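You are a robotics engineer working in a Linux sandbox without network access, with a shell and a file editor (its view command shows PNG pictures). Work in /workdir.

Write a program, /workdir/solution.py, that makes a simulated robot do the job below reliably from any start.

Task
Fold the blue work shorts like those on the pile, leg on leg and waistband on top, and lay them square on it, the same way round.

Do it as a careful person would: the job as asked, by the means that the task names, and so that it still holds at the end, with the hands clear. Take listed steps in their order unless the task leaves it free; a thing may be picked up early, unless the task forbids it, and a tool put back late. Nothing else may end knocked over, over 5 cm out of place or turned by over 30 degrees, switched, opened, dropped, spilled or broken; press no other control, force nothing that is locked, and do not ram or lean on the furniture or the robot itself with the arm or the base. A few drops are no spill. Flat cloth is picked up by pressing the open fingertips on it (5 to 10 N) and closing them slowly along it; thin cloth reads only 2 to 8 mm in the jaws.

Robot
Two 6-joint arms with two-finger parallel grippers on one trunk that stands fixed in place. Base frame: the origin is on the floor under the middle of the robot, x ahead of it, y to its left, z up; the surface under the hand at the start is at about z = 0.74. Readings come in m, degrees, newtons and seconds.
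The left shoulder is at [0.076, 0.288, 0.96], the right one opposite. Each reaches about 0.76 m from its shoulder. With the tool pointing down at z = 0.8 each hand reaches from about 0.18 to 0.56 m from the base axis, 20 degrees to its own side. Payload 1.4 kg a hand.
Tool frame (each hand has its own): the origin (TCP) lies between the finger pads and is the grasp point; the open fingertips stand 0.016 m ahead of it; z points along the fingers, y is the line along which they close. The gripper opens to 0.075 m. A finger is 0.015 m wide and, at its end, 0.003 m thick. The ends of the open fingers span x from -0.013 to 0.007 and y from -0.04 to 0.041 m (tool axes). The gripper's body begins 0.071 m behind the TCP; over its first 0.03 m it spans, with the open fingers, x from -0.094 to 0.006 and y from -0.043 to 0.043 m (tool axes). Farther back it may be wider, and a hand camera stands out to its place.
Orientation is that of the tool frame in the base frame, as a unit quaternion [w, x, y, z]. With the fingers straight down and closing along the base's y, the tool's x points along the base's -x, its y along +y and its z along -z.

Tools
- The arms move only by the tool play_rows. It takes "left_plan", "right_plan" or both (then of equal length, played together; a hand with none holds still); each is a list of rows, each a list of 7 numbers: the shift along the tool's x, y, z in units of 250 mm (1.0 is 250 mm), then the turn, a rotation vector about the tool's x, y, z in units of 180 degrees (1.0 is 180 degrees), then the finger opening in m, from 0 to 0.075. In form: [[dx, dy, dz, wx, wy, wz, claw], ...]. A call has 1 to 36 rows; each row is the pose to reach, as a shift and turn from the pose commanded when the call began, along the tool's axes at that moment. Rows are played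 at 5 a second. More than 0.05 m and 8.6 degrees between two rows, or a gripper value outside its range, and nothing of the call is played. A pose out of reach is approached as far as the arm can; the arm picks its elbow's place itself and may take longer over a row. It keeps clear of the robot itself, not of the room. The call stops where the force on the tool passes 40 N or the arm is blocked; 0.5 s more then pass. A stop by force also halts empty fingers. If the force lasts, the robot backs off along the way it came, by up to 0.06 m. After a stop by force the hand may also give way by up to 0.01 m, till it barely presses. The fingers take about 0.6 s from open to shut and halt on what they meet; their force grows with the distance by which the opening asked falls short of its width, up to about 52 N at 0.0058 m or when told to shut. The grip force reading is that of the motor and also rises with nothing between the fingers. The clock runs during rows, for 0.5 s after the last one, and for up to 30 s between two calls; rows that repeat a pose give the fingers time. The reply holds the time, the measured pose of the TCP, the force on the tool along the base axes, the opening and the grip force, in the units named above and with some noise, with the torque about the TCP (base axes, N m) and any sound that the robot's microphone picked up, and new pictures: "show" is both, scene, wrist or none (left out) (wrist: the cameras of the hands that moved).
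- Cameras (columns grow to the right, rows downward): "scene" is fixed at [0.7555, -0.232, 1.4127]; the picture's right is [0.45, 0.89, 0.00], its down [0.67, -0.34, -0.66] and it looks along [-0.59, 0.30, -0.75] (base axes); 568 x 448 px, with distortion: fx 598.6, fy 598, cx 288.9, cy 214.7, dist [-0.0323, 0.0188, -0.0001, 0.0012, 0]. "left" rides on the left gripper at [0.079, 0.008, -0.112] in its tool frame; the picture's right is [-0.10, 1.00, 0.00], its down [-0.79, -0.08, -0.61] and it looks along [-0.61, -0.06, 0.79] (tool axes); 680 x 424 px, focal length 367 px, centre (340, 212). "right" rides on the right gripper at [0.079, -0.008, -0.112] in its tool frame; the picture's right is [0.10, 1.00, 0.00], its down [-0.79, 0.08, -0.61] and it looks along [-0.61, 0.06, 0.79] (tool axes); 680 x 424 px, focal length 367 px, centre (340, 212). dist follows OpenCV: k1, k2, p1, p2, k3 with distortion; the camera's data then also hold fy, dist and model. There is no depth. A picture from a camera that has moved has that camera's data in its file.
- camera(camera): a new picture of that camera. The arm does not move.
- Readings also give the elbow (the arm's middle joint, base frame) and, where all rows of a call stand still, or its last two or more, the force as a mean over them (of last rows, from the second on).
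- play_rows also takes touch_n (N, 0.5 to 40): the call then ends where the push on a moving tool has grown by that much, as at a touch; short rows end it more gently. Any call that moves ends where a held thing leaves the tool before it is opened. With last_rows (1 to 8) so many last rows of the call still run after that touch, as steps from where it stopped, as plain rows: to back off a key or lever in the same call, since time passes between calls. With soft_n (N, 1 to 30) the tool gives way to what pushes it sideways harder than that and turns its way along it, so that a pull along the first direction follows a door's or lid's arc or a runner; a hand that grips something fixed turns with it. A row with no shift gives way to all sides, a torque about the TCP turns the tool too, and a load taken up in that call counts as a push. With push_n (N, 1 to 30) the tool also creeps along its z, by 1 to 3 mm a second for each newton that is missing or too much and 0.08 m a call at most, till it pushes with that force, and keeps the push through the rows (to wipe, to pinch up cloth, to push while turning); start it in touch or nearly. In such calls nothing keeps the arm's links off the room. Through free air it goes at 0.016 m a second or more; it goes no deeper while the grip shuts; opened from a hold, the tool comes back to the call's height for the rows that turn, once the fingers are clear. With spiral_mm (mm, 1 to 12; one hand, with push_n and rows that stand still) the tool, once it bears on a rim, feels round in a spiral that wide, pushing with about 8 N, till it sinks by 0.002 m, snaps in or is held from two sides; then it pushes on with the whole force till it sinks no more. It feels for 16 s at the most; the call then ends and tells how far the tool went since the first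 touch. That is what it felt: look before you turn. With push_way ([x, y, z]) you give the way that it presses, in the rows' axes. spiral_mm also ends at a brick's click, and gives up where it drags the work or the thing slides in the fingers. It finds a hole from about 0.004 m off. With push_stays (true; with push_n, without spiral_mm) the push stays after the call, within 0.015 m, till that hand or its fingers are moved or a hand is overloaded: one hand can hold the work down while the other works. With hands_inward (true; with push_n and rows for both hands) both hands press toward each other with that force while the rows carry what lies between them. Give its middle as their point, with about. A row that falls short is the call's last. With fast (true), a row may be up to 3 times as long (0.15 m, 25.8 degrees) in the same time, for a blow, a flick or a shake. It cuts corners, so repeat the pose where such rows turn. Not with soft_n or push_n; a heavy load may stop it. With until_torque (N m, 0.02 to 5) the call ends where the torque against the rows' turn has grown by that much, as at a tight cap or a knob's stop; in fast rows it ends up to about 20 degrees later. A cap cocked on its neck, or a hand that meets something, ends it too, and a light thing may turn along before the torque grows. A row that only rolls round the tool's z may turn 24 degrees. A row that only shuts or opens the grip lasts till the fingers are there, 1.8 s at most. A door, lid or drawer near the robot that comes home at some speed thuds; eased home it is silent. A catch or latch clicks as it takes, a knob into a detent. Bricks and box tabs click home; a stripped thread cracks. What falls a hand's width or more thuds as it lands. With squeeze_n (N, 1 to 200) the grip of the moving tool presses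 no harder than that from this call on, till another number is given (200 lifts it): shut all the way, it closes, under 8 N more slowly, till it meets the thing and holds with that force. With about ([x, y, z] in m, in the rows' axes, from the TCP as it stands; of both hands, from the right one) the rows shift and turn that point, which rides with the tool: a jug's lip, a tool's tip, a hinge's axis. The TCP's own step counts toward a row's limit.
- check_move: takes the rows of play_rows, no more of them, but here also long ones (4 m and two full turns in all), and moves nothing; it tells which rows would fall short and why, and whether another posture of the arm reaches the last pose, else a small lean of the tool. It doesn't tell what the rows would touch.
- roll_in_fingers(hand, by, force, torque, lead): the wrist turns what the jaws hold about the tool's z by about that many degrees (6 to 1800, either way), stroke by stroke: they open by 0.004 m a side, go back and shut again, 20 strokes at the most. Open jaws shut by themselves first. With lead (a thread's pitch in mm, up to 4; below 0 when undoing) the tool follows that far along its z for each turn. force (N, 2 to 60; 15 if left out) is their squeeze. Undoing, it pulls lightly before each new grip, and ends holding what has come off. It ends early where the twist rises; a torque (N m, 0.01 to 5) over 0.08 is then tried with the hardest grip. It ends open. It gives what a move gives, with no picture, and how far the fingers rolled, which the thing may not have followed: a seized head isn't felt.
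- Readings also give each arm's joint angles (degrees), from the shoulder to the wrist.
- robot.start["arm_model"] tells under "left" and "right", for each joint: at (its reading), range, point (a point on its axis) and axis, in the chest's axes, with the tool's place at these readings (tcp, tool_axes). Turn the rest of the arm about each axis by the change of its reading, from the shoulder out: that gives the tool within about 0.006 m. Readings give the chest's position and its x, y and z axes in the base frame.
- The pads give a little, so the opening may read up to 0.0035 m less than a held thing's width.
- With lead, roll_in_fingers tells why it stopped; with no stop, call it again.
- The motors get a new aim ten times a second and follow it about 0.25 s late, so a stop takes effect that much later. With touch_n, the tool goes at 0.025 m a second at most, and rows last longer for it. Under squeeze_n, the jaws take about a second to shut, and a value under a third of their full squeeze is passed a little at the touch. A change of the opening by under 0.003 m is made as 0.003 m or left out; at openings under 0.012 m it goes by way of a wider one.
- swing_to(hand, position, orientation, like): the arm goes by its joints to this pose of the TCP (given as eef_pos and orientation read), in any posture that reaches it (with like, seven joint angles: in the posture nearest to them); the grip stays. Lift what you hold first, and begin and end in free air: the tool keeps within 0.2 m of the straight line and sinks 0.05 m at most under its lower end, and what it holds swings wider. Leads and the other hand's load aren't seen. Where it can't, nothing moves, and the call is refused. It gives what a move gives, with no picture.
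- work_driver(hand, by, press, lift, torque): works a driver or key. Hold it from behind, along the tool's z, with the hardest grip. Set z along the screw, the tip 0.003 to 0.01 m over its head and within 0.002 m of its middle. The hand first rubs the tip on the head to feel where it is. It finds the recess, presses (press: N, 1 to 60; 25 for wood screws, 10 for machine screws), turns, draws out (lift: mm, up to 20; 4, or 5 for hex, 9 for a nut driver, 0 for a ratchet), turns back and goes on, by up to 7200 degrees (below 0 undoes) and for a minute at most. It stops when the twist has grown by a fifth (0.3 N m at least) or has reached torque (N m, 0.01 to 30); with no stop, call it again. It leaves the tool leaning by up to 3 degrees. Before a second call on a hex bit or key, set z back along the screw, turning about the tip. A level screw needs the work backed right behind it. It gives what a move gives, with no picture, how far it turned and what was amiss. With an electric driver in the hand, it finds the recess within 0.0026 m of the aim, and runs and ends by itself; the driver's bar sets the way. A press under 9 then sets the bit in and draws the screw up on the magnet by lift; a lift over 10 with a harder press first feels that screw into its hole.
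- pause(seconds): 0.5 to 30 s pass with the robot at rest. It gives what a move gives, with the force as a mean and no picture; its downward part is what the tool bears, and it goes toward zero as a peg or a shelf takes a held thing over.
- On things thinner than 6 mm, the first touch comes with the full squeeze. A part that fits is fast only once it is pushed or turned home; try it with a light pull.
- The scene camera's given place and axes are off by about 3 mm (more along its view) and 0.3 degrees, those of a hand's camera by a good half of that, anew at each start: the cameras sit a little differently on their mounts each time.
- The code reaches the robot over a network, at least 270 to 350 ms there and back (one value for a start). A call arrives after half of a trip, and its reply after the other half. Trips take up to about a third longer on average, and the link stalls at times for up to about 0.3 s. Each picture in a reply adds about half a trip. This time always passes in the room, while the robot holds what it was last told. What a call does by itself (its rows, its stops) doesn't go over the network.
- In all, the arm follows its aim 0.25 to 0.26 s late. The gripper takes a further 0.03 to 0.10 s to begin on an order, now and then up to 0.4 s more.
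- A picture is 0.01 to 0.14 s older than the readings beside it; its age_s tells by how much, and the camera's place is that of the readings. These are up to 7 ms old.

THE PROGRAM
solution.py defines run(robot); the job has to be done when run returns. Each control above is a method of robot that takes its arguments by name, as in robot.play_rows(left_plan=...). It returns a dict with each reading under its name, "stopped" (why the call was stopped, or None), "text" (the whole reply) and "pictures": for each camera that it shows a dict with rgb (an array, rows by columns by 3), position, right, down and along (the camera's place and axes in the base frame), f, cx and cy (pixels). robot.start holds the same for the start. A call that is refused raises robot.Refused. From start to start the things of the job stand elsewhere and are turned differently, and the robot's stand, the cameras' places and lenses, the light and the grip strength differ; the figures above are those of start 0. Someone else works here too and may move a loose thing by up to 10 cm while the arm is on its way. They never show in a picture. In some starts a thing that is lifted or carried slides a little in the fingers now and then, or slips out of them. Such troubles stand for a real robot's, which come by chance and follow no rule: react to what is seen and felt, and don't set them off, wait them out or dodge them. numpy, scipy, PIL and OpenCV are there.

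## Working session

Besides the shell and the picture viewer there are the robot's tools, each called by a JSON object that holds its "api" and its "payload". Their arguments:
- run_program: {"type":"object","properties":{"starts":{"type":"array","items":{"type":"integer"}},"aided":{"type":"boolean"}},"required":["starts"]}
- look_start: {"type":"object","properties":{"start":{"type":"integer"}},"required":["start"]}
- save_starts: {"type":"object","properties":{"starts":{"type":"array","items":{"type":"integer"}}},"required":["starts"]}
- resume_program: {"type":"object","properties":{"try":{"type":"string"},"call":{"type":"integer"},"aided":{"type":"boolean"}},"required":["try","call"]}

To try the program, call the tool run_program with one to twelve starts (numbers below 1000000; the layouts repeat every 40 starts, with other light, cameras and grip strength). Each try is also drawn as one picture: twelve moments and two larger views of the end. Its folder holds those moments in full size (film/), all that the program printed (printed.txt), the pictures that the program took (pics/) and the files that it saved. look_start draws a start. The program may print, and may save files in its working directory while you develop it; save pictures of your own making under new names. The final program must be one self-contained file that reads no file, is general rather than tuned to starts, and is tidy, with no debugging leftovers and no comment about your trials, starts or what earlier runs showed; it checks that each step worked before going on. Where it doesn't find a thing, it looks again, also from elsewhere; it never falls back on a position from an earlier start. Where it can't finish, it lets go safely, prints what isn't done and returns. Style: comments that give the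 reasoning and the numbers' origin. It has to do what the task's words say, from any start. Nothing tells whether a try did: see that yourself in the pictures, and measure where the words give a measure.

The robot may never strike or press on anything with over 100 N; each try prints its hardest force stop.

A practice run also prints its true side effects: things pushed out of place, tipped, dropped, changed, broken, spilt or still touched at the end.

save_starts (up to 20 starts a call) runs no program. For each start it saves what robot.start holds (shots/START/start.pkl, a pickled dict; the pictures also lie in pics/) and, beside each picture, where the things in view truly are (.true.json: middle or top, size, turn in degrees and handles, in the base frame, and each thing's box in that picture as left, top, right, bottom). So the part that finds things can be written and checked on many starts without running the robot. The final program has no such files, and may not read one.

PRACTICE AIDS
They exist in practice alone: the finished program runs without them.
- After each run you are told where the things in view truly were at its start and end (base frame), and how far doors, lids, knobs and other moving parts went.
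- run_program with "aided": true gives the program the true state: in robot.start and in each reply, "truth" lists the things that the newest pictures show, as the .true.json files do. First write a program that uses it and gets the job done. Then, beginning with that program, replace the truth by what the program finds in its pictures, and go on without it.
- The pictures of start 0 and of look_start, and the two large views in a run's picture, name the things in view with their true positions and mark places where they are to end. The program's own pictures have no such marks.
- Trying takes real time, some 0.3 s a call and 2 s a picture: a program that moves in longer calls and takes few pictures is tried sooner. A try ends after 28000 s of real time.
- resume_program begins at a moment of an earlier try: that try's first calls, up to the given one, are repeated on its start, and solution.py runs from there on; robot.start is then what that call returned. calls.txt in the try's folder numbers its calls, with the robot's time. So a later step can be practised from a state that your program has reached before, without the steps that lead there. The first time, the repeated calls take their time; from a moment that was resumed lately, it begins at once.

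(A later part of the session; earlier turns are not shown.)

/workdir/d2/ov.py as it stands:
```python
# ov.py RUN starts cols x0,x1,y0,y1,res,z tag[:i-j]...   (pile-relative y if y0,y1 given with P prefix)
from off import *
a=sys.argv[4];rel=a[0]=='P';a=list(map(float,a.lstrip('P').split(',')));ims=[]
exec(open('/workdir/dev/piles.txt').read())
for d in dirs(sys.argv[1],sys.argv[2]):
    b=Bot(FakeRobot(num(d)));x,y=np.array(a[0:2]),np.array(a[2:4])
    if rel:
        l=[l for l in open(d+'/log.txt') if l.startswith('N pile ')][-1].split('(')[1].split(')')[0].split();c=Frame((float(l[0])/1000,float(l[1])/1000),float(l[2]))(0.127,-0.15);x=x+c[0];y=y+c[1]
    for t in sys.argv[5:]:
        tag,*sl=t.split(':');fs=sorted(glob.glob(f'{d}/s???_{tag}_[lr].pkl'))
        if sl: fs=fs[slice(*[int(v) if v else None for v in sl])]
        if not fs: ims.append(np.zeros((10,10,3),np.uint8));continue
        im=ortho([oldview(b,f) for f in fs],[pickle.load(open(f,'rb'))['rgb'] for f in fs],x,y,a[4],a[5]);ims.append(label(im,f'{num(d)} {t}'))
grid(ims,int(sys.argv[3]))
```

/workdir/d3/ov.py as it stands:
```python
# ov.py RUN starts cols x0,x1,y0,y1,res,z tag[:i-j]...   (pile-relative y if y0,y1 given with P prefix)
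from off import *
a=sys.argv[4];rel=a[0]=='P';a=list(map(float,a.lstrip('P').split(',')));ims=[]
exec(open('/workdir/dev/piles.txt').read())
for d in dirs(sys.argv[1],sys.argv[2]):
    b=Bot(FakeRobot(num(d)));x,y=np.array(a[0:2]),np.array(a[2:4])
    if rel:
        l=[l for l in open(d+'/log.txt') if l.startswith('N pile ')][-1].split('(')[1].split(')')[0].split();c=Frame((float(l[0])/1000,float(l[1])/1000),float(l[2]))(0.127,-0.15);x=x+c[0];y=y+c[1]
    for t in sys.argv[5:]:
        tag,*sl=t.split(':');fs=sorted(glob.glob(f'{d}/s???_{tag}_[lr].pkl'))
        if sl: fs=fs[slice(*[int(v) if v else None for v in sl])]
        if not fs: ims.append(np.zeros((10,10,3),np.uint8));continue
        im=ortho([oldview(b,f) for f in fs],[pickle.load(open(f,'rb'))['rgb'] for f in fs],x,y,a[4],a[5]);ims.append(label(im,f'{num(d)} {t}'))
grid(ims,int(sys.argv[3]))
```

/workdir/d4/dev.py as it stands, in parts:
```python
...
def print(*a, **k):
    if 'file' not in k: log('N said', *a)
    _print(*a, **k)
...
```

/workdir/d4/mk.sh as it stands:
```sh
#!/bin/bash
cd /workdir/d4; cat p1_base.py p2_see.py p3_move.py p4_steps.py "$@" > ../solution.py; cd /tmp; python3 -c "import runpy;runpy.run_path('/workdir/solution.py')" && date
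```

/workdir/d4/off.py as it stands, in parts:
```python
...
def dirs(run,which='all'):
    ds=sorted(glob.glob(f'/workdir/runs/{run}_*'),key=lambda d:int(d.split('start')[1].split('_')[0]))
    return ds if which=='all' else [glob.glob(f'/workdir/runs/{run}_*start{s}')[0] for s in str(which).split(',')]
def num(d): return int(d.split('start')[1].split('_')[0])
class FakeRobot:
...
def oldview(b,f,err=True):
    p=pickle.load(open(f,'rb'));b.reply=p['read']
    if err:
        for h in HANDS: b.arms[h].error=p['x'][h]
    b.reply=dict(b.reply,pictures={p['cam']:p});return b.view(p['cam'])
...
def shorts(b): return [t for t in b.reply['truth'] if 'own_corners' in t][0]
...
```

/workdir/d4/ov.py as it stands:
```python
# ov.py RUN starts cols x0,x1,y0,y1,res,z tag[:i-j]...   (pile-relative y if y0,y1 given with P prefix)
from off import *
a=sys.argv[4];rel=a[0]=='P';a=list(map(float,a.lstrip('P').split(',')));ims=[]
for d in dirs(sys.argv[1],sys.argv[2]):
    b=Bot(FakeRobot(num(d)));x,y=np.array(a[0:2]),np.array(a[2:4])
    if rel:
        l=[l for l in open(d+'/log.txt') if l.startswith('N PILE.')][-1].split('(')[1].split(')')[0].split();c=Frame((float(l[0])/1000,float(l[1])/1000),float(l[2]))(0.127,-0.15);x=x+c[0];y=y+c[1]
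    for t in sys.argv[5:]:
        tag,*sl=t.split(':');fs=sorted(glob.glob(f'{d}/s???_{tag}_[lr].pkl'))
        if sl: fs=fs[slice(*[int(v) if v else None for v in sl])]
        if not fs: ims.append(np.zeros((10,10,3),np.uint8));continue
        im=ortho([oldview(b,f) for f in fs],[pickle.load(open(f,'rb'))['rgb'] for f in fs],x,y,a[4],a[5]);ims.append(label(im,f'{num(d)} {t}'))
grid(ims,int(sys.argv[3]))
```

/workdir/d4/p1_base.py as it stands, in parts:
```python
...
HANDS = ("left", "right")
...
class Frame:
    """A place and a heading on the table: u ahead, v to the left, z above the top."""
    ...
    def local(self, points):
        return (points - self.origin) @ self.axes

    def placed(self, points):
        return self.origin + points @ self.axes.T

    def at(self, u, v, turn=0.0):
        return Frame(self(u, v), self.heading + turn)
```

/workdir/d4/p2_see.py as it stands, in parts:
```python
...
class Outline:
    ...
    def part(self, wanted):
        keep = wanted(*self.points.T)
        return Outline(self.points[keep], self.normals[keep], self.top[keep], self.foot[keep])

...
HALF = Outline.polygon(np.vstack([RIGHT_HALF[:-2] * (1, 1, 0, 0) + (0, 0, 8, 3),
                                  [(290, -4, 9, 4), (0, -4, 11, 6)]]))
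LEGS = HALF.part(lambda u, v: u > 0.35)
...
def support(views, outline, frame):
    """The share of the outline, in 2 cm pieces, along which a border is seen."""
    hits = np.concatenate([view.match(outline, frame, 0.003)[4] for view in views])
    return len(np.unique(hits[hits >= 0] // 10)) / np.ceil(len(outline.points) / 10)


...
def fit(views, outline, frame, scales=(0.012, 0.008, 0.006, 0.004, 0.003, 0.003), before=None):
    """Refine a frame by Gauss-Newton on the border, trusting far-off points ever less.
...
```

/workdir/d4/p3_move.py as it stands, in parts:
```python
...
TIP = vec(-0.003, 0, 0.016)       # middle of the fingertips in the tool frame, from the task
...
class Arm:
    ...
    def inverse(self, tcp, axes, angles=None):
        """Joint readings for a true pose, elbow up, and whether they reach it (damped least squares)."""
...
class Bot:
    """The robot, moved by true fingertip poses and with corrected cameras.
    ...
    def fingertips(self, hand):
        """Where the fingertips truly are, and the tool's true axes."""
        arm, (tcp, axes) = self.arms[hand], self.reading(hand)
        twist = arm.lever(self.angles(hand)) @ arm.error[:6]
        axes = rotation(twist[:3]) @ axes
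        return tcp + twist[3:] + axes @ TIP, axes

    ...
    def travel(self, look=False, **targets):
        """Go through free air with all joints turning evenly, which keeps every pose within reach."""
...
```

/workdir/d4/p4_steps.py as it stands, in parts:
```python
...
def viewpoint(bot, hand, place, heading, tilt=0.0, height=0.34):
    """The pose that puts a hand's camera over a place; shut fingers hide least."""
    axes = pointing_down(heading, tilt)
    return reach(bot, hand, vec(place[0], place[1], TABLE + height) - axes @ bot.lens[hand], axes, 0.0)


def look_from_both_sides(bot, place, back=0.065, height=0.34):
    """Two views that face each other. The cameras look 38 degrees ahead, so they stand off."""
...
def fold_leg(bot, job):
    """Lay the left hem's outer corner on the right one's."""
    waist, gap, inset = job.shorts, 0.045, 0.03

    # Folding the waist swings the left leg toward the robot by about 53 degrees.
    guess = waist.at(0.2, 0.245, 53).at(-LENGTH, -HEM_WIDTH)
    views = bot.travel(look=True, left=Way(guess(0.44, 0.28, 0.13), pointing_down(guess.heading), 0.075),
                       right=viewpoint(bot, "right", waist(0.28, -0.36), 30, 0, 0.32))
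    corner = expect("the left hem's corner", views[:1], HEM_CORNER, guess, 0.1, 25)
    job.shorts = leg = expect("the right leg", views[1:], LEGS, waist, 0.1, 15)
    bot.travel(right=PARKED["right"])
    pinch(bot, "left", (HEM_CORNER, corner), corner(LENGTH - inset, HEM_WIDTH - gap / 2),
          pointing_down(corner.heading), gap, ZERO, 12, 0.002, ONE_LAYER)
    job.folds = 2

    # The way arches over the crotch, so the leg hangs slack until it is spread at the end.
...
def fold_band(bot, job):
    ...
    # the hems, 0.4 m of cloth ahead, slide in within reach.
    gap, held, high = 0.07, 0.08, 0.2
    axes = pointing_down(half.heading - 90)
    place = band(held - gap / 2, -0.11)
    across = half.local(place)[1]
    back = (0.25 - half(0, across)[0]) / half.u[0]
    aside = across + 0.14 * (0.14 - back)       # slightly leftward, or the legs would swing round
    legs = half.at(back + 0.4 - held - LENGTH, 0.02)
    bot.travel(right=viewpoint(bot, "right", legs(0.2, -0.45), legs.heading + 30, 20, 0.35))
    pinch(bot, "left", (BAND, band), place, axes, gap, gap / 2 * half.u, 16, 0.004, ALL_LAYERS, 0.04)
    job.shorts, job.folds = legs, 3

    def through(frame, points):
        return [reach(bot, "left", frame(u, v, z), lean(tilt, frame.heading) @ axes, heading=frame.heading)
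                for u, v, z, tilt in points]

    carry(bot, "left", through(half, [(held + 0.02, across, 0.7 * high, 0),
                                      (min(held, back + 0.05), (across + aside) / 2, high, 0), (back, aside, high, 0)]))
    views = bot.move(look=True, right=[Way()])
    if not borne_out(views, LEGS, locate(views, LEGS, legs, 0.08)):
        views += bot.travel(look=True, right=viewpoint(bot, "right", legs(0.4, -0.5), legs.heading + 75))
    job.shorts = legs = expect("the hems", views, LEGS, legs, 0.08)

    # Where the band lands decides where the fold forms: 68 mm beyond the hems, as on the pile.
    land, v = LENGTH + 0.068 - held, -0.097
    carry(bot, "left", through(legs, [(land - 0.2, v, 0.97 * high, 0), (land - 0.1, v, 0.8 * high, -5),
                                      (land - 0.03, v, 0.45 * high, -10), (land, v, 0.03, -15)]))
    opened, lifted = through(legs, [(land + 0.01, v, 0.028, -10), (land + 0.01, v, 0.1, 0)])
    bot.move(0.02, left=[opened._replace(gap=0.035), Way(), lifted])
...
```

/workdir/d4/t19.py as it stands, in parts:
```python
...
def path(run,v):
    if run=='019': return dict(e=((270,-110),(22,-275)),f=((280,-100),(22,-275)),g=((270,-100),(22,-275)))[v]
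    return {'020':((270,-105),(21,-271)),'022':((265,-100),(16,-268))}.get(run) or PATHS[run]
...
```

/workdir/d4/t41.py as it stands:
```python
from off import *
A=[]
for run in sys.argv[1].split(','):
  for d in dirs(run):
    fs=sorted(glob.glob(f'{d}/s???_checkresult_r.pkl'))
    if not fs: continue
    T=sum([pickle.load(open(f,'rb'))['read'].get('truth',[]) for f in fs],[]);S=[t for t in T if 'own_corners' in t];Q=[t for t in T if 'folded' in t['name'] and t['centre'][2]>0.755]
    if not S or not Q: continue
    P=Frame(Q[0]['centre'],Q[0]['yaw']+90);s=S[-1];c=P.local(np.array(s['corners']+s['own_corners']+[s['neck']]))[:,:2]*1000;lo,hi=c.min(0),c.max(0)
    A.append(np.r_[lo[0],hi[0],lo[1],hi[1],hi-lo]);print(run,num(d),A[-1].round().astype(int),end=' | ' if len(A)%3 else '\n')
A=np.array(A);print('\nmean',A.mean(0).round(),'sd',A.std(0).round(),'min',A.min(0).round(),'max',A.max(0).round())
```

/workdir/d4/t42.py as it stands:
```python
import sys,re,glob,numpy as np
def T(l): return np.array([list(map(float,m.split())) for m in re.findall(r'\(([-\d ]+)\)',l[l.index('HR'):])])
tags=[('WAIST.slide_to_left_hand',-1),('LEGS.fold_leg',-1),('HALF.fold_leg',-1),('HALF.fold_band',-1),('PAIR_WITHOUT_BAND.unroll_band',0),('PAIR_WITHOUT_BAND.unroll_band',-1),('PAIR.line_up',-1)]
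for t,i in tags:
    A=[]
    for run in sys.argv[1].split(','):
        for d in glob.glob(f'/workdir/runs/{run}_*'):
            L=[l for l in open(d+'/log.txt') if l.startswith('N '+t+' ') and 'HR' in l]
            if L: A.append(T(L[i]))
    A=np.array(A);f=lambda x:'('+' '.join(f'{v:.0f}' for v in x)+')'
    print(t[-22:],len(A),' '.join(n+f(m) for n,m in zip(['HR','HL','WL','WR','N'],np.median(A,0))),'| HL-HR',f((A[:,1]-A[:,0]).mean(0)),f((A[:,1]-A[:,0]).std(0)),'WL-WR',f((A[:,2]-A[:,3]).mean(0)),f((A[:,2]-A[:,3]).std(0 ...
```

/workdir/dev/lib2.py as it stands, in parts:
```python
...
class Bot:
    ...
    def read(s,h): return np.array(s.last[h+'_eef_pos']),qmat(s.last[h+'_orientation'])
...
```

```bash
cd /workdir/d4; cat > t46.py <<'E'
from off import *
import re
SIDE_=HALF.part(lambda u,v:(u>0.35)|((v<-0.15)&(u>0.1)))
E=[]
for dd in sum([dirs(r) for r in ('022','023','024','030')],[]):
    if not os.path.exists(dd+'/log.txt'): continue
    b=Bot(FakeRobot(num(dd)));row=[num(dd)]
    for tag,t,i in (('fold_leg','foldleg',-1),('fold_band','foldband',0)):
        L=[l for l in open(dd+'/log.txt') if l.startswith('N HALF.'+tag) and 'HR' in l];F=sorted(glob.glob(f'{dd}/s???_{t}_r.pkl'))
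        if not L: break
        a=list(map(float,L[-1].split('(')[1].split(')')[0].split()));g=Frame((a[0]/1000,a[1]/1000),a[2]);v=oldview(b,F[i]);hr=np.array(shorts(b)['own_corners'][0])
        for o in (LEGS,SIDE_): r=fit([v],o,g);row+=[*(r.local(hr)[:2]*1000-(478,-318)),r.heading-g.heading,100*support([v],o,r)]
    if len(row)==17: E.append(row)
E=np.array(E);print(len(E));print('mean',E[:,1:].mean(0).round(1));print('sd  ',E[:,1:].std(0).round(1));print('min ',E[:,1:].min(0).round());print('max ',E[:,1:].max(0).round())
for r in E:
    if r[0]%40 in (35,12): print(r.round().astype(int).tolist())
E
python3 t46.py
```

```text
36
mean [ 3.1 -1.9 -0.9 94.3  2.8 -2.2 -0.7 96.2  2.  -0.6 -0.3 96.3  3.2 -0.4 -0.9 97. ]
sd   [5.7 2.2 1.  8.5 4.9 2.3 0.7 5.8 5.6 2.7 0.8 6.6 4.9 2.5 0.4 4.9]
min  [-20.  -6.  -3.  74. -13.  -6.  -2.  82. -17.  -7.  -2.  74. -11.  -5.  -2.  82.]
max  [ 12.   3.   3. 100.  12.   3.   0. 100.  11.   7.   2. 100.  11.   6.   0. 100.]
[12, 12, -5, 0, 93, 12, -5, 0, 98, -2, -7, 1, 93, 4, -5, -1, 98]
[35, -4, -4, 1, 74, -3, -4, 0, 85, -2, -1, 0, 81, -1, -1, -1, 92]
[75, 2, -4, -1, 100, 1, -4, 0, 100, -3, -1, 0, 100, 0, 0, -1, 100]
[92, 8, 1, 0, 96, 9, 2, -1, 100, 9, 7, 0, 96, 11, 6, -1, 98]
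[115, 1, 3, -1, 96, -1, 3, -1, 98, -2, 3, 0, 89, 0, 4, -1, 85]
[132, 5, 0, -1, 96, 4, 0, -1, 98, 1, 1, 0, 100, 3, 1, -1, 100]
[1035, -20, -3, 3, 89, -13, 0, 0, 92, -17, -1, 2, 93, -11, 1, 0, 92]
```

```bash
cd /workdir/d4; cat > t47.py <<'E'
from off import *
exec(open('p4_steps.py').read())
d=dirs('030','1035')[0];b=Bot(FakeRobot(35));v=oldview(b,sorted(glob.glob(f'{d}/s???_foldband_r.pkl'))[0])
tip,ax=b.fingertips('right');rel=(v.position-tip)@ax;R=v.axes@ax
m=cv2.dilate(cv2.morphologyEx((v.kind==0).astype(np.uint8),cv2.MORPH_OPEN,np.ones((9,9))),np.ones((13,13)));m[:150]=0;m[:330,500:]=0
for h in HANDS: b.arms[h].error[:]=0
def vis(w,o,f):
    P=f.placed(np.c_[o.points,o.top]);s=(P-(w.tip+w.axes@rel))@(R@w.axes.T).T;uv=(s[:,:2]/s[:,2:]*v.focal+v.centre).round().astype(int)
    ok=(uv>=6).all(1)&(uv<(674,418)).all(1);ok[ok]=m[uv[ok,1],uv[ok,0]]==0;return ok
for name,F,C in (('band',Frame((0.064,0.19),2),[(0.2,-0.45,30,20,.35),(0.4,-0.5,75,0,.34),(0.2,-0.47,78,0,.34),(0.2,-0.47,88,0,.34),(0.25,-0.47,90,0,.36),(0.22,-0.47,90,0,.38),(0.3,-0.44,100,0,.38),(0.44,-0.4,80,-10,.4),(0.33,-0.42,20,-5,.4)]),('leg',Frame((0.19,0.18),2),[(0.28,-0.36,30,0,.32),(0.195,-0.41,78,0,.34),(0.22,-0.4,85,0,.34)])):
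    for u,vv,h,t,z in C:
        w=viewpoint(b,'right',F(u,vv),F.heading+h,t,z);q=np.degrees(b.arms['right'].inverse(w.tip-w.axes@TIP,w.axes)[0])
        o=[vis(w,LEGS,F.at(du,dv)) for du,dv in ((0,0),(-.04,0),(.04,0),(0,.04),(0,-.04))];hem=LEGS.points[:,0]>0.474
        print(name,(u,vv,h,t,z),'tip',w.tip.round(2),'q',q.round().astype(int),'seen',[round(x.mean(),2).item() for x in o],'hem %.2f'%o[0][hem].mean())
E
python3 t47.py
```

```text
band (0.2, -0.45, 30, 20, 0.35) tip [ 0.38 -0.18  1.  ] q [ 20   5  92  64  86 -12] seen [1.0, 0.92, 0.99, 1.0, 0.98] hem 1.00
band (0.4, -0.5, 75, 0, 0.34) tip [ 0.49 -0.21  0.95] q [ 16  38  56  80  91 -61] seen [0.29, 0.31, 0.33, 0.16, 0.36] hem 0.10
band (0.2, -0.47, 78, 0, 0.34) tip [ 0.29 -0.19  0.95] q [ 33   1 106  73  90 -47] seen [0.86, 0.79, 0.94, 0.83, 0.9] hem 1.00
band (0.2, -0.47, 88, 0, 0.34) tip [ 0.27 -0.19  0.95] q [ 35  -3 110  73  90 -55] seen [1.0, 0.96, 0.9, 1.0, 1.0] hem 1.00
band (0.25, -0.47, 90, 0, 0.36) tip [ 0.32 -0.19  0.97] q [ 31   6  96  78  90 -61] seen [0.97, 0.9, 1.0, 0.95, 0.99] hem 1.00
band (0.22, -0.47, 90, 0, 0.38) tip [ 0.29 -0.19  0.99] q [ 33   0  98  82  90 -59] seen [1.0, 0.95, 1.0, 1.0, 1.0] hem 1.00
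band (0.3, -0.44, 100, 0, 0.38) tip [ 0.35 -0.16  0.99] q [ 32  15  81  84  90 -70] seen [1.0, 0.98, 1.0, 1.0, 0.82] hem 1.00
band (0.44, -0.4, 80, -10, 0.4) tip [ 0.52 -0.13  1.  ] q [ 28  40  46  77 101 -54] seen [0.83, 1.0, 0.63, 0.71, 0.96] hem 0.80
band (0.33, -0.42, 20, -5, 0.4) tip [ 0.47 -0.18  1.01] q [17 35 48 84 91 -5] seen [0.91, 0.76, 0.92, 0.91, 0.88] hem 1.00
leg (0.28, -0.36, 30, 0, 0.32) tip [ 0.55 -0.12  0.93] q [ 21  49  43  67  90 -11] seen [0.94, 0.8, 0.97, 1.0, 0.88] hem 1.00
leg (0.195, -0.41, 78, 0, 0.34) tip [ 0.41 -0.14  0.95] q [ 30  30  68  81  90 -50] seen [0.93, 0.86, 0.99, 0.89, 0.98] hem 1.00
leg (0.22, -0.4, 85, 0, 0.34) tip [ 0.42 -0.13  0.95] q [ 30  34  62  83  90 -57] seen [1.0, 0.93, 0.9, 0.97, 0.78] hem 1.00
```

```bash
cd /workdir/d4; python3 - <<'E'
s=open('p4_steps.py').read()
def rep(a,b):
    global s
    assert s.count(a)==1,a
    s=s.replace(a,b)
rep('''    """The pose that puts a hand's camera over a place; shut fingers hide least."""
''','''    """The pose that puts a hand's camera over a place; shut fingers hide least.

    Views that measure keep the hand upright or leaning back: leaning out by some 20 degrees,
    it may point degrees away from where the calibration has it.
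    """
''')
rep('''right=viewpoint(bot, "right", waist(0.28, -0.36), 30, 0, 0.32))''','''right=viewpoint(bot, "right", waist(0.2, -0.41), waist.heading + 80))''')
rep('''    bot.travel(right=viewpoint(bot, "right", legs(0.2, -0.45), legs.heading + 30, 20, 0.35))
''','''    bot.travel(right=viewpoint(bot, "right", legs(0.23, -0.47), legs.heading + 90, 0, 0.37))
''')
rep('''viewpoint(bot, "right", legs(0.4, -0.5), legs.heading + 75))''','''viewpoint(bot, "right", legs(0.33, -0.42), legs.heading + 20, -5, 0.4))''')
open('p4_steps.py','w').write(s)
E
./mk.sh dev.py; python3 dry.py 19,35,32,18 2>&1 | cut -c1-200; awk 'length>120' p4_steps.py
```

```text
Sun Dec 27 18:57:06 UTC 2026
start 19
The shorts are folded and lie square on the pile.
  clock 201 0
start 35
The shorts are folded and lie square on the pile.
  clock 191 0
start 32
The shorts are folded and lie square on the pile.
  clock 196 0
start 18
The shorts are folded and lie square on the pile.
  clock 190 0
```

{"api": "run_program", "payload": {"starts": [1035,115,75,92,12,1034,1019,1025,1032,1018,1028,154], "aided": true}}

```text
start 1035: the program ran to its end; ended at 221 s after 67 calls; force stops 0; side effects: none; picture: runs/031_start1035/film.png
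truly, at the start (base frame, m): blue work shorts middle [0.476, -0.1, 0.743], its own corners (two of the hem, then the upper outer ends) [[0.735, -0.4, 0.746], [0.691, 0.233, 0.746], [0.221, 0.081, 0.747], [0.249, -0.311, 0.751]], the middle of its top edge [0.235, -0.117, 0.742], 100% lying open; folded blue shorts middle [0.413, -0.632, 0.764], turned -81.0 degrees; folded blue shorts middle [0.396, -0.631, 0.748], turned -83.0 degrees
truly, at the end (base frame, m): blue work shorts middle [0.402, -0.618, 0.782], its own corners (two of the hem, then the upper outer ends) [[0.505, -0.772, 0.773], [0.494, -0.784, 0.785], [0.56, -0.634, 0.775], [0.543, -0.658, 0.785]], the middle of its top edge [0.528, -0.474, 0.8], 31% lying open; folded blue shorts middle [0.413, -0.632, 0.764], turned -81.0 degrees; folded blue shorts middle [0.396, -0.631, 0.748], turned -83.0 degrees
The shorts are folded and lie square on the pile.

start 115: the program ran to its end; ended at 222 s after 70 calls; force stops 0; side effects: none; picture: runs/031_start115/film.png
truly, at the start (base frame, m): blue work shorts middle [0.476, -0.1, 0.743], its own corners (two of the hem, then the upper outer ends) [[0.735, -0.4, 0.746], [0.691, 0.233, 0.746], [0.221, 0.081, 0.747], [0.249, -0.311, 0.751]], the middle of its top edge [0.235, -0.117, 0.742], 100% lying open
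truly, at the end (base frame, m): blue work shorts middle [0.398, -0.62, 0.782], its own corners (two of the hem, then the upper outer ends) [[0.511, -0.776, 0.771], [0.507, -0.779, 0.787], [0.546, -0.639, 0.774], [0.523, -0.652, 0.805]], the middle of its top edge [0.518, -0.484, 0.802], 30% lying open; folded blue shorts middle [0.413, -0.632, 0.764], turned -81.0 degrees; folded blue shorts middle [0.396, -0.631, 0.748], turned -83.0 degrees
Trouble while flattening the waistband: the pictures do not show the folded pair.
The shorts are folded and lie square on the pile.

start 75: the program ran to its end; ended at 216 s after 67 calls; force stops 0; side effects: none; picture: runs/031_start75/film.png
truly, at the start (base frame, m): blue work shorts middle [0.476, -0.1, 0.743], its own corners (two of the hem, then the upper outer ends) [[0.735, -0.4, 0.746], [0.691, 0.233, 0.746], [0.221, 0.081, 0.747], [0.249, -0.311, 0.751]], the middle of its top edge [0.235, -0.117, 0.742], 100% lying open
truly, at the end (base frame, m): blue work shorts middle [0.403, -0.627, 0.781], its own corners (two of the hem, then the upper outer ends) [[0.501, -0.789, 0.768], [0.495, -0.783, 0.794], [0.558, -0.656, 0.776], [0.544, -0.674, 0.791]], the middle of its top edge [0.534, -0.489, 0.799], 30% lying open; folded blue shorts middle [0.413, -0.632, 0.764], turned -81.0 degrees; folded blue shorts middle [0.396, -0.631, 0.748], turned -83.0 degrees
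The shorts are folded and lie square on the pile.

start 92: the program ran to its end; ended at 213 s after 69 calls; force stops 0; side effects: none; picture: runs/031_start92/film.png
truly, at the start (base frame, m): blue work shorts middle [0.426, 0.05, 0.743], its own corners (two of the hem, then the upper outer ends) [[0.685, -0.25, 0.746], [0.641, 0.383, 0.746], [0.171, 0.231, 0.747], [0.199, -0.161, 0.751]], the middle of its top edge [0.185, 0.033, 0.742], 100% lying open; folded blue shorts middle [0.393, -0.484, 0.764], turned -71.0 degrees; folded blue shorts middle [0.37, -0.479, 0.748], turned -74.0 degrees
truly, at the end (base frame, m): blue work shorts middle [0.367, -0.479, 0.781], its own corners (two of the hem, then the upper outer ends) [[0.506, -0.611, 0.775], [0.482, -0.626, 0.782], [0.524, -0.467, 0.775], [0.508, -0.484, 0.8]], the middle of its top edge [0.456, -0.31, 0.799], 30% lying open; folded blue shorts middle [0.393, -0.484, 0.764], turned -71.0 degrees; folded blue shorts middle [0.37, -0.479, 0.748], turned -74.0 degrees
The shorts are folded and lie square on the pile.

start 12: the program ran to its end; ended at 204 s after 65 calls; force stops 0; side effects: none; picture: runs/031_start12/film.png
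truly, at the start (base frame, m): blue work shorts middle [0.426, 0.05, 0.743], its own corners (two of the hem, then the upper outer ends) [[0.685, -0.25, 0.746], [0.641, 0.383, 0.746], [0.171, 0.231, 0.747], [0.199, -0.161, 0.751]], the middle of its top edge [0.185, 0.033, 0.742], 100% lying open
truly, at the end (base frame, m): blue work shorts middle [0.368, -0.472, 0.782], its own corners (two of the hem, then the upper outer ends) [[0.512, -0.604, 0.77], [0.506, -0.614, 0.781], [0.519, -0.453, 0.774], [0.507, -0.48, 0.784]], the middle of its top edge [0.453, -0.31, 0.803], 31% lying open; folded blue shorts middle [0.393, -0.484, 0.764], turned -71.0 degrees; folded blue shorts middle [0.37, -0.479, 0.748], turned -74.0 degrees
The shorts are folded and lie square on the pile.

start 1034: the program ran to its end; ended at 206 s after 65 calls; force stops 0; side effects: none; picture: runs/031_start1034/film.png
truly, at the start (base frame, m): blue work shorts middle [0.426, 0.05, 0.743], its own corners (two of the hem, then the upper outer ends) [[0.685, -0.25, 0.746], [0.641, 0.383, 0.746], [0.171, 0.231, 0.747], [0.199, -0.161, 0.751]], the middle of its top edge [0.185, 0.033, 0.742], 100% lying open; folded blue shorts middle [0.425, -0.456, 0.764], turned -86.0 degrees; folded blue shorts middle [0.406, -0.457, 0.748], turned -88.0 degrees
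truly, at the end (base frame, m): blue work shorts middle [0.408, -0.449, 0.782], its own corners (two of the hem, then the upper outer ends) [[0.499, -0.617, 0.771], [0.489, -0.614, 0.793], [0.564, -0.472, 0.776], [0.548, -0.501, 0.785]], the middle of its top edge [0.543, -0.316, 0.802], 31% lying open; folded blue shorts middle [0.425, -0.456, 0.764], turned -86.0 degrees; folded blue shorts middle [0.406, -0.457, 0.748], turned -88.0 degrees
The shorts are folded and lie square on the pile.

start 1019: the program ran to its end; ended at 212 s after 67 calls; force stops 0; side effects: none; picture: runs/031_start1019/film.png
truly, at the start (base frame, m): blue work shorts middle [0.476, -0.1, 0.743], its own corners (two of the hem, then the upper outer ends) [[0.735, -0.4, 0.746], [0.691, 0.233, 0.746], [0.221, 0.081, 0.747], [0.249, -0.311, 0.751]], the middle of its top edge [0.235, -0.117, 0.742], 100% lying open
truly, at the end (base frame, m): blue work shorts middle [0.458, -0.602, 0.782], its own corners (two of the hem, then the upper outer ends) [[0.482, -0.792, 0.772], [0.463, -0.793, 0.783], [0.592, -0.679, 0.773], [0.56, -0.705, 0.782]], the middle of its top edge [0.63, -0.539, 0.799], 31% lying open; folded blue shorts middle [0.466, -0.62, 0.764], turned -109.0 degrees; folded blue shorts middle [0.458, -0.604, 0.748], turned -112.0 degrees
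The shorts are folded and lie square on the pile.

start 1025: the program ran to its end; ended at 208 s after 65 calls; force stops 0; side effects: none; picture: runs/031_start1025/film.png
truly, at the start (base frame, m): blue work shorts middle [0.426, 0.0, 0.743], its own corners (two of the hem, then the upper outer ends) [[0.685, -0.3, 0.746], [0.641, 0.333, 0.746], [0.171, 0.181, 0.747], [0.199, -0.211, 0.751]], the middle of its top edge [0.185, -0.017, 0.742], 100% lying open
truly, at the end (base frame, m): blue work shorts middle [0.44, -0.502, 0.781], its own corners (two of the hem, then the upper outer ends) [[0.45, -0.692, 0.771], [0.433, -0.688, 0.791], [0.567, -0.597, 0.779], [0.538, -0.612, 0.784]], the middle of its top edge [0.62, -0.446, 0.801], 31% lying open; folded blue shorts middle [0.454, -0.515, 0.764], turned -112.0 degrees; folded blue shorts middle [0.449, -0.497, 0.748], turned -114.0 degrees
The shorts are folded and lie square on the pile.

start 1032: the program ran to its end; ended at 210 s after 67 calls; force stops 0; side effects: none; picture: runs/031_start1032/film.png
truly, at the start (base frame, m): blue work shorts middle [0.426, 0.1, 0.743], its own corners (two of the hem, then the upper outer ends) [[0.685, -0.2, 0.746], [0.641, 0.433, 0.746], [0.171, 0.281, 0.747], [0.199, -0.111, 0.751]], the middle of its top edge [0.185, 0.083, 0.742], 100% lying open; folded blue shorts middle [0.403, -0.397, 0.764], turned -91.0 degrees; folded blue shorts middle [0.383, -0.397, 0.748], turned -94.0 degrees
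truly, at the end (base frame, m): blue work shorts middle [0.375, -0.377, 0.781], its own corners (two of the hem, then the upper outer ends) [[0.468, -0.545, 0.774], [0.453, -0.557, 0.777], [0.533, -0.407, 0.775], [0.513, -0.426, 0.789]], the middle of its top edge [0.51, -0.241, 0.8], 31% lying open; folded blue shorts middle [0.403, -0.397, 0.764], turned -91.0 degrees; folded blue shorts middle [0.383, -0.397, 0.748], turned -94.0 degrees
The shorts are folded and lie square on the pile.

start 1018: the program ran to its end; ended at 202 s after 65 calls; force stops 0; side effects: none; picture: runs/031_start1018/film.png
truly, at the start (base frame, m): blue work shorts middle [0.442, 0.065, 0.743], its own corners (two of the hem, then the upper outer ends) [[0.714, -0.223, 0.747], [0.642, 0.407, 0.747], [0.179, 0.234, 0.747], [0.225, -0.156, 0.751]], the middle of its top edge [0.202, 0.037, 0.742], 100% lying open
truly, at the end (base frame, m): blue work shorts middle [0.384, -0.526, 0.781], its own corners (two of the hem, then the upper outer ends) [[0.51, -0.67, 0.773], [0.496, -0.68, 0.778], [0.543, -0.52, 0.777], [0.529, -0.556, 0.782]], the middle of its top edge [0.493, -0.374, 0.804], 31% lying open; folded blue shorts middle [0.405, -0.541, 0.764], turned -76.0 degrees; folded blue shorts middle [0.387, -0.538, 0.748], turned -79.0 degrees
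The shorts are folded and lie square on the pile.

start 1028: the program ran to its end; ended at 209 s after 65 calls; force stops 0; side effects: none; picture: runs/031_start1028/film.png
truly, at the start (base frame, m): blue work shorts middle [0.476, -0.05, 0.743], its own corners (two of the hem, then the upper outer ends) [[0.735, -0.35, 0.746], [0.691, 0.283, 0.746], [0.221, 0.131, 0.747], [0.249, -0.261, 0.751]], the middle of its top edge [0.235, -0.067, 0.742], 100% lying open
truly, at the end (base frame, m): blue work shorts middle [0.412, -0.555, 0.781], its own corners (two of the hem, then the upper outer ends) [[0.503, -0.725, 0.774], [0.486, -0.728, 0.788], [0.566, -0.584, 0.78], [0.547, -0.615, 0.781]], the middle of its top edge [0.55, -0.429, 0.803], 31% lying open; folded blue shorts middle [0.436, -0.575, 0.764], turned -91.0 degrees; folded blue shorts middle [0.416, -0.574, 0.748], turned -94.0 degrees
The shorts are folded and lie square on the pile.

start 154: the program ran to its end; ended at 197 s after 65 calls; force stops 0; side effects: none; picture: runs/031_start154/film.png
truly, at the start (base frame, m): blue work shorts middle [0.426, 0.05, 0.743], its own corners (two of the hem, then the upper outer ends) [[0.685, -0.25, 0.746], [0.641, 0.383, 0.746], [0.171, 0.231, 0.747], [0.199, -0.161, 0.751]], the middle of its top edge [0.185, 0.033, 0.742], 100% lying open
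truly, at the end (base frame, m): blue work shorts middle [0.406, -0.446, 0.781], its own corners (two of the hem, then the upper outer ends) [[0.499, -0.61, 0.774], [0.484, -0.619, 0.783], [0.56, -0.475, 0.775], [0.546, -0.497, 0.784]], the middle of its top edge [0.543, -0.314, 0.8], 30% lying open; folded blue shorts middle [0.425, -0.456, 0.764], turned -86.0 degrees; folded blue shorts middle [0.406, -0.457, 0.748], turned -88.0 degrees
The shorts are folded and lie square on the pile.
```

```bash
cd /workdir/d4; python3 t41.py 031; python3 t42.py 031 | cut -c1-150; for t in LEGS.fold_leg LEGS.fold_band; do grep -h "^N $t" ../runs/031_*/log.txt | awk '{printf "%s/%s/%s,%s ", $6,$7,$8,$9}' | sed 's/HR(//g'; echo; done; grep -E "^N (said|PAIR_W)" ../runs/031_start115/log.txt | cut -c1-170; grep -h STOP ../runs/031_*/log.txt | cut -c1-80 | sort | uniq -c
```

```text
031 12 [-139  129 -160  156  268  316] | 031 75 [-139  145 -169  152  284  320] | 031 92 [-138  129 -163  150  268  313]
031 115 [-138  131 -160  153  268  313] | 031 154 [-133  133 -167  149  267  316] | 031 1018 [-136  139 -157  156  275  313]
031 1019 [-136  138 -165  148  275  313] | 031 1025 [-142  135 -168  147  277  315] | 031 1028 [-146  130 -152  160  276  312]
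031 1032 [-148  130 -159  164  278  323] | 031 1034 [-134  138 -166  144  272  309] | 031 1035 [-131  145 -163  156  276  319]

mean [-138.  135. -162.  153.  274.  315.] sd [5. 6. 5. 6. 5. 4.] min [-148.  129. -169.  144.  267.  309.] max [-131.  145. -152.  164.  284.  323.]
IST.slide_to_left_hand 12 HR(461 -320 4) HL(464 316 2) WL(4 196 5) WR(4 -198 10) N(2 -4 2) | HL-HR (4 635 -2) (17 7 0) WL-WR (0 394 -5) (1 1 0)
LEGS.fold_leg 12 HR(482 -321 4) HL(200 242 2) WL(14 -190 29) WR(16 -208 8) N(7 -16 10) | HL-HR (-283 563 -2) (8 4 1) WL-WR (1 18 21) (3 8 4)
HALF.fold_leg 12 HR(478 -319 3) HL(466 -274 31) WL(12 -186 29) WR(2 -200 8) N(3 -6 10) | HL-HR (-10 45 29) (4 8 3) WL-WR (9 12 22) (3 6 3)
HALF.fold_band 12 HR(476 -318 2) HL(469 -311 20) WL(12 -189 29) WR(3 -200 8) N(2 -7 10) | HL-HR (-8 6 17) (5 5 3) WL-WR (9 11 21) (3 5 3)
THOUT_BAND.unroll_band 12 HR(193 -307 3) HL(184 -297 22) WL(159 -156 54) WR(144 -170 28) N(116 -4 33) | HL-HR (-8 10 20) (5 5 3) WL-WR (19 11 25) (13 
THOUT_BAND.unroll_band 12 HR(192 -309 3) HL(183 -298 22) WL(272 -156 4) WR(260 -166 30) N(256 15 28) | HL-HR (-8 10 20) (4 6 3) WL-WR (13 8 -25) (4 11
PAIR.line_up 12 HR(190 -315 2) HL(181 -304 22) WL(270 -166 4) WR(259 -176 26) N(256 7 26) | HL-HR (-8 9 20) (5 6 3) WL-WR (13 10 -22) (3 10 6)
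0.96/0.0/481,-320 0.93/0.0/478,-322 0.96/0.0/482,-321 0.93/0.0/482,-321 1.0/0.0/485,-321 1.0/0.0/480,-322 0.96/0.0/482,-319 0.78/0.0/483,-317 0.96/0.0/481,-319 0.96/0.0/480,-321 0.96/0.0/482,-323 0.93/0.0/484,-316 
0.96/0.0/482,-318 0.96/0.0/482,-318 1.0/0.0/481,-322 1.0/0.0/481,-322 1.0/0.0/484,-320 1.0/0.0/484,-320 0.96/0.0/482,-318 0.96/0.0/482,-318 1.0/0.0/485,-319 1.0/0.0/485,-319 1.0/0.0/478,-321 1.0/0.0/478,-321 0.93/0.0/480,-320 0.93/0.0/480,-320 0.96/0.0/479,-316 0.96/0.0/479,-316 0.96/0.0/483,-318 0.96/0.0/483,-318 1.0/0.0/478,-320 1.0/0.0/478,-320 1.0/0.0/479,-320 1.0/0.0/479,-320 0.96/0.0/485,-314 0.96/0.0/485,-314 
N PAIR_WITHOUT_BAND.unroll_band (360 196 1.9) 0.59 0.0 HR(200 -304 3) HL(200 -291 27) WL(191 -153 62) WR(132 -140 39) N(125 -91 71) top 78
N said Trouble while flattening the waistband: the pictures do not show the folded pair.
N PAIR_WITHOUT_BAND.take_stock (362 194 2.7) 0.65 0.0 HR(193 -305 3) HL(193 -292 27) WL(187 -154 62) WR(128 -140 39) N(121 -91 71) top 78
N said resume at flattening the waistband
N PAIR_WITHOUT_BAND.unroll_band (358 191 3.4) 0.65 0.0 HR(194 -305 3) HL(194 -292 27) WL(189 -154 62) WR(131 -139 39) N(125 -90 71) top 78
N PAIR_WITHOUT_BAND.unroll_band (363 197 3.0) 0.97 0.0 HR(191 -309 3) HL(190 -296 26) WL(264 -156 4) WR(244 -136 38) N(253 -4 36) top 58
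N said The shorts are folded and lie square on the pile.
      1 STOP fold_leg/pinch a move was stopped: stopped in row 6 (left hand): the held t
```

```bash
cd /workdir/d4; python3 ov.py 031 all 6 P-0.19,0.19,-0.2,0.2,0.0016,0.045 checkresult
```

```text
(no output)
```

View /workdir/pics/m.jpg

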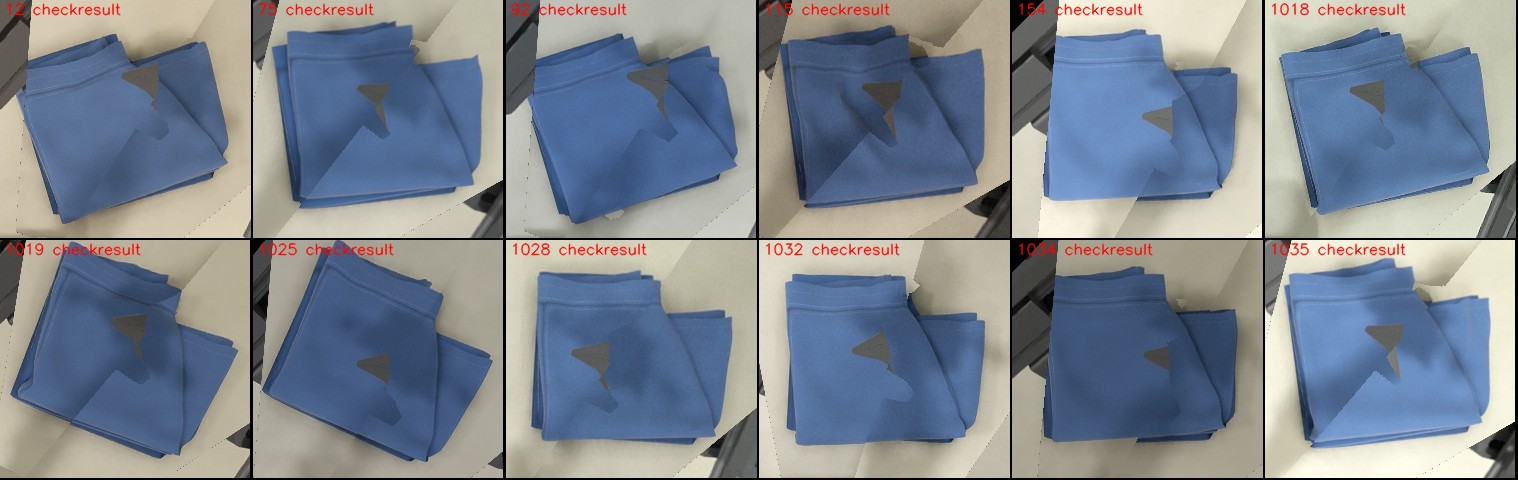

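```bash
cd /workdir/d4; cat mk.sh; wc -l p1_base.py p2_see.py p3_move.py p4_steps.py; grep -n "CORNER_END" p*.py; grep -n "def expect" -A32 p2_see.py; grep -n "def borne_out" -A25 p2_see.py
```

```text
#!/bin/bash
cd /workdir/d4; cat p1_base.py p2_see.py p3_move.py p4_steps.py "$@" > ../solution.py; cd /tmp; python3 -c "import runpy;runpy.run_path('/workdir/solution.py')" && date
   88 p1_base.py
  299 p2_see.py
  220 p3_move.py
  516 p4_steps.py
 1123 total
p4_steps.py:369:CORNER_END = (0.021, -0.261)      # the pinch gathers 50 mm of the edge, which unrolls toward u = 0
p4_steps.py:414:    via, end, turned = pile(*CORNER_VIA), pile(*CORNER_END, 0.05), pair.heading - pile.heading
262:def expect(what, views, outline, guess, reach=0.12, turn=20):
263-    """The frame of an outline that has to be in the views."""
264-    frame = locate(views, outline, guess, reach, turn)
265-    if not borne_out(views, outline, frame):
266-        raise Failed(f"the pictures do not show {what}")
267-    return frame
268-
269-
270-def calibrate(views, frame):
271-    """Fit the flat shorts and both arms' errors to all views at once.
272-
273-    The hands truly lie millimetres and degrees from their readings, too far for a pinch
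274-    at an edge. The shorts serve as the calibration target. Unknown are their frame; for
275-    each arm six joint offsets and the camera's turn and shift on its mount; and a small
276-    error of each view. The spreads (rad, m) follow the errors that the task names.
277-    """
278-    arm = np.r_[0.008, 0.008, 0.008, 0.035, 0.025, 0.04, [0.003] * 3, [0.002] * 3]
279-    own = [np.repeat((0.002, 0.0008) if view.hand else (0.005, 0.003), 3) for view in views]
280-    spread = np.concatenate([vec(0.1, 0.1, 0.3), arm, arm] + own)
281-    levers = np.zeros((len(views), 6, len(spread)))
282-    for i, view in enumerate(views):
283-        levers[i, :, 27 + 6 * i:33 + 6 * i] = np.eye(6)
284-        if view.hand:
285-            first = 3 + 12 * HANDS.index(view.hand)
286-            levers[i, :, first:first + 12] = view.lever
287-    state = np.zeros(len(spread))
288-    for scale in (0.03, 0.03, 0.02, 0.015, 0.01, 0.006, 0.004, 0.002, 0.0015, 0.0012, 0.0012):
289-        normal, pull = np.diag(1 / spread ** 2), state / spread ** 2
290-        for view, lever in zip(views, levers):
291-            view.correct(lever @ state)
292-            places, gradient, miss, weight, _ = view.match(FLAT, frame, scale)
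293-            slopes = np.c_[np.cross(places - view.pivot, gradient), gradient] @ lever
294-            slopes[:, :3] = frame_slopes(places, gradient, frame)
202:def borne_out(views, outline, frame, least=0.6):
203-    """Whether the views show the outline there; the fingers may hide a third of it."""
204-    return support(views, outline, frame) >= least and conflict(views, outline, frame) <= 0.15
205-
206-
207-def search(views, outline, guess, reach, turn, margin):
208-    """The frame near a guess with most cloth just inside the outline and table just outside."""
209-    seen = evidence(views, GRID + up(outline.foot.mean()))
210-    middle = outline.points.mean(0)
211-    points, normals = outline.points[::6] - middle, outline.normals[::6]
212-    probes = np.vstack([points - margin * normals, points + margin * normals])
213-    wanted = np.repeat([1, -1], len(points))
214-    steps = np.arange(-reach, reach + 1e-6, margin / 2)
215-    centres = guess(*middle)[:2] + np.stack(np.meshgrid(steps, steps), -1).reshape(-1, 2)
216-    best = (-np.inf, guess)
217-    for heading in guess.heading + np.arange(-turn, turn + 1e-6, 2.5):
218-        spots = centres[:, None] + probes @ about_z(heading)[:2, :2].T
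219-        cells = np.rint((spots - GRID[0, 0, :2]) / CELL).astype(int).clip(0, np.array(seen.shape) - 1)
220-        score = seen[cells[..., 0], cells[..., 1]] @ wanted
221-        if score.max() > best[0]:
222-            best = (score.max(), Frame(centres[score == score.max()].mean(0), heading).at(*-middle))
223-    return best[1]
224-
225-
226-def frame_slopes(places, gradient, frame):
227-    """How the misses change with the frame's shift along x and y and its turn."""
```

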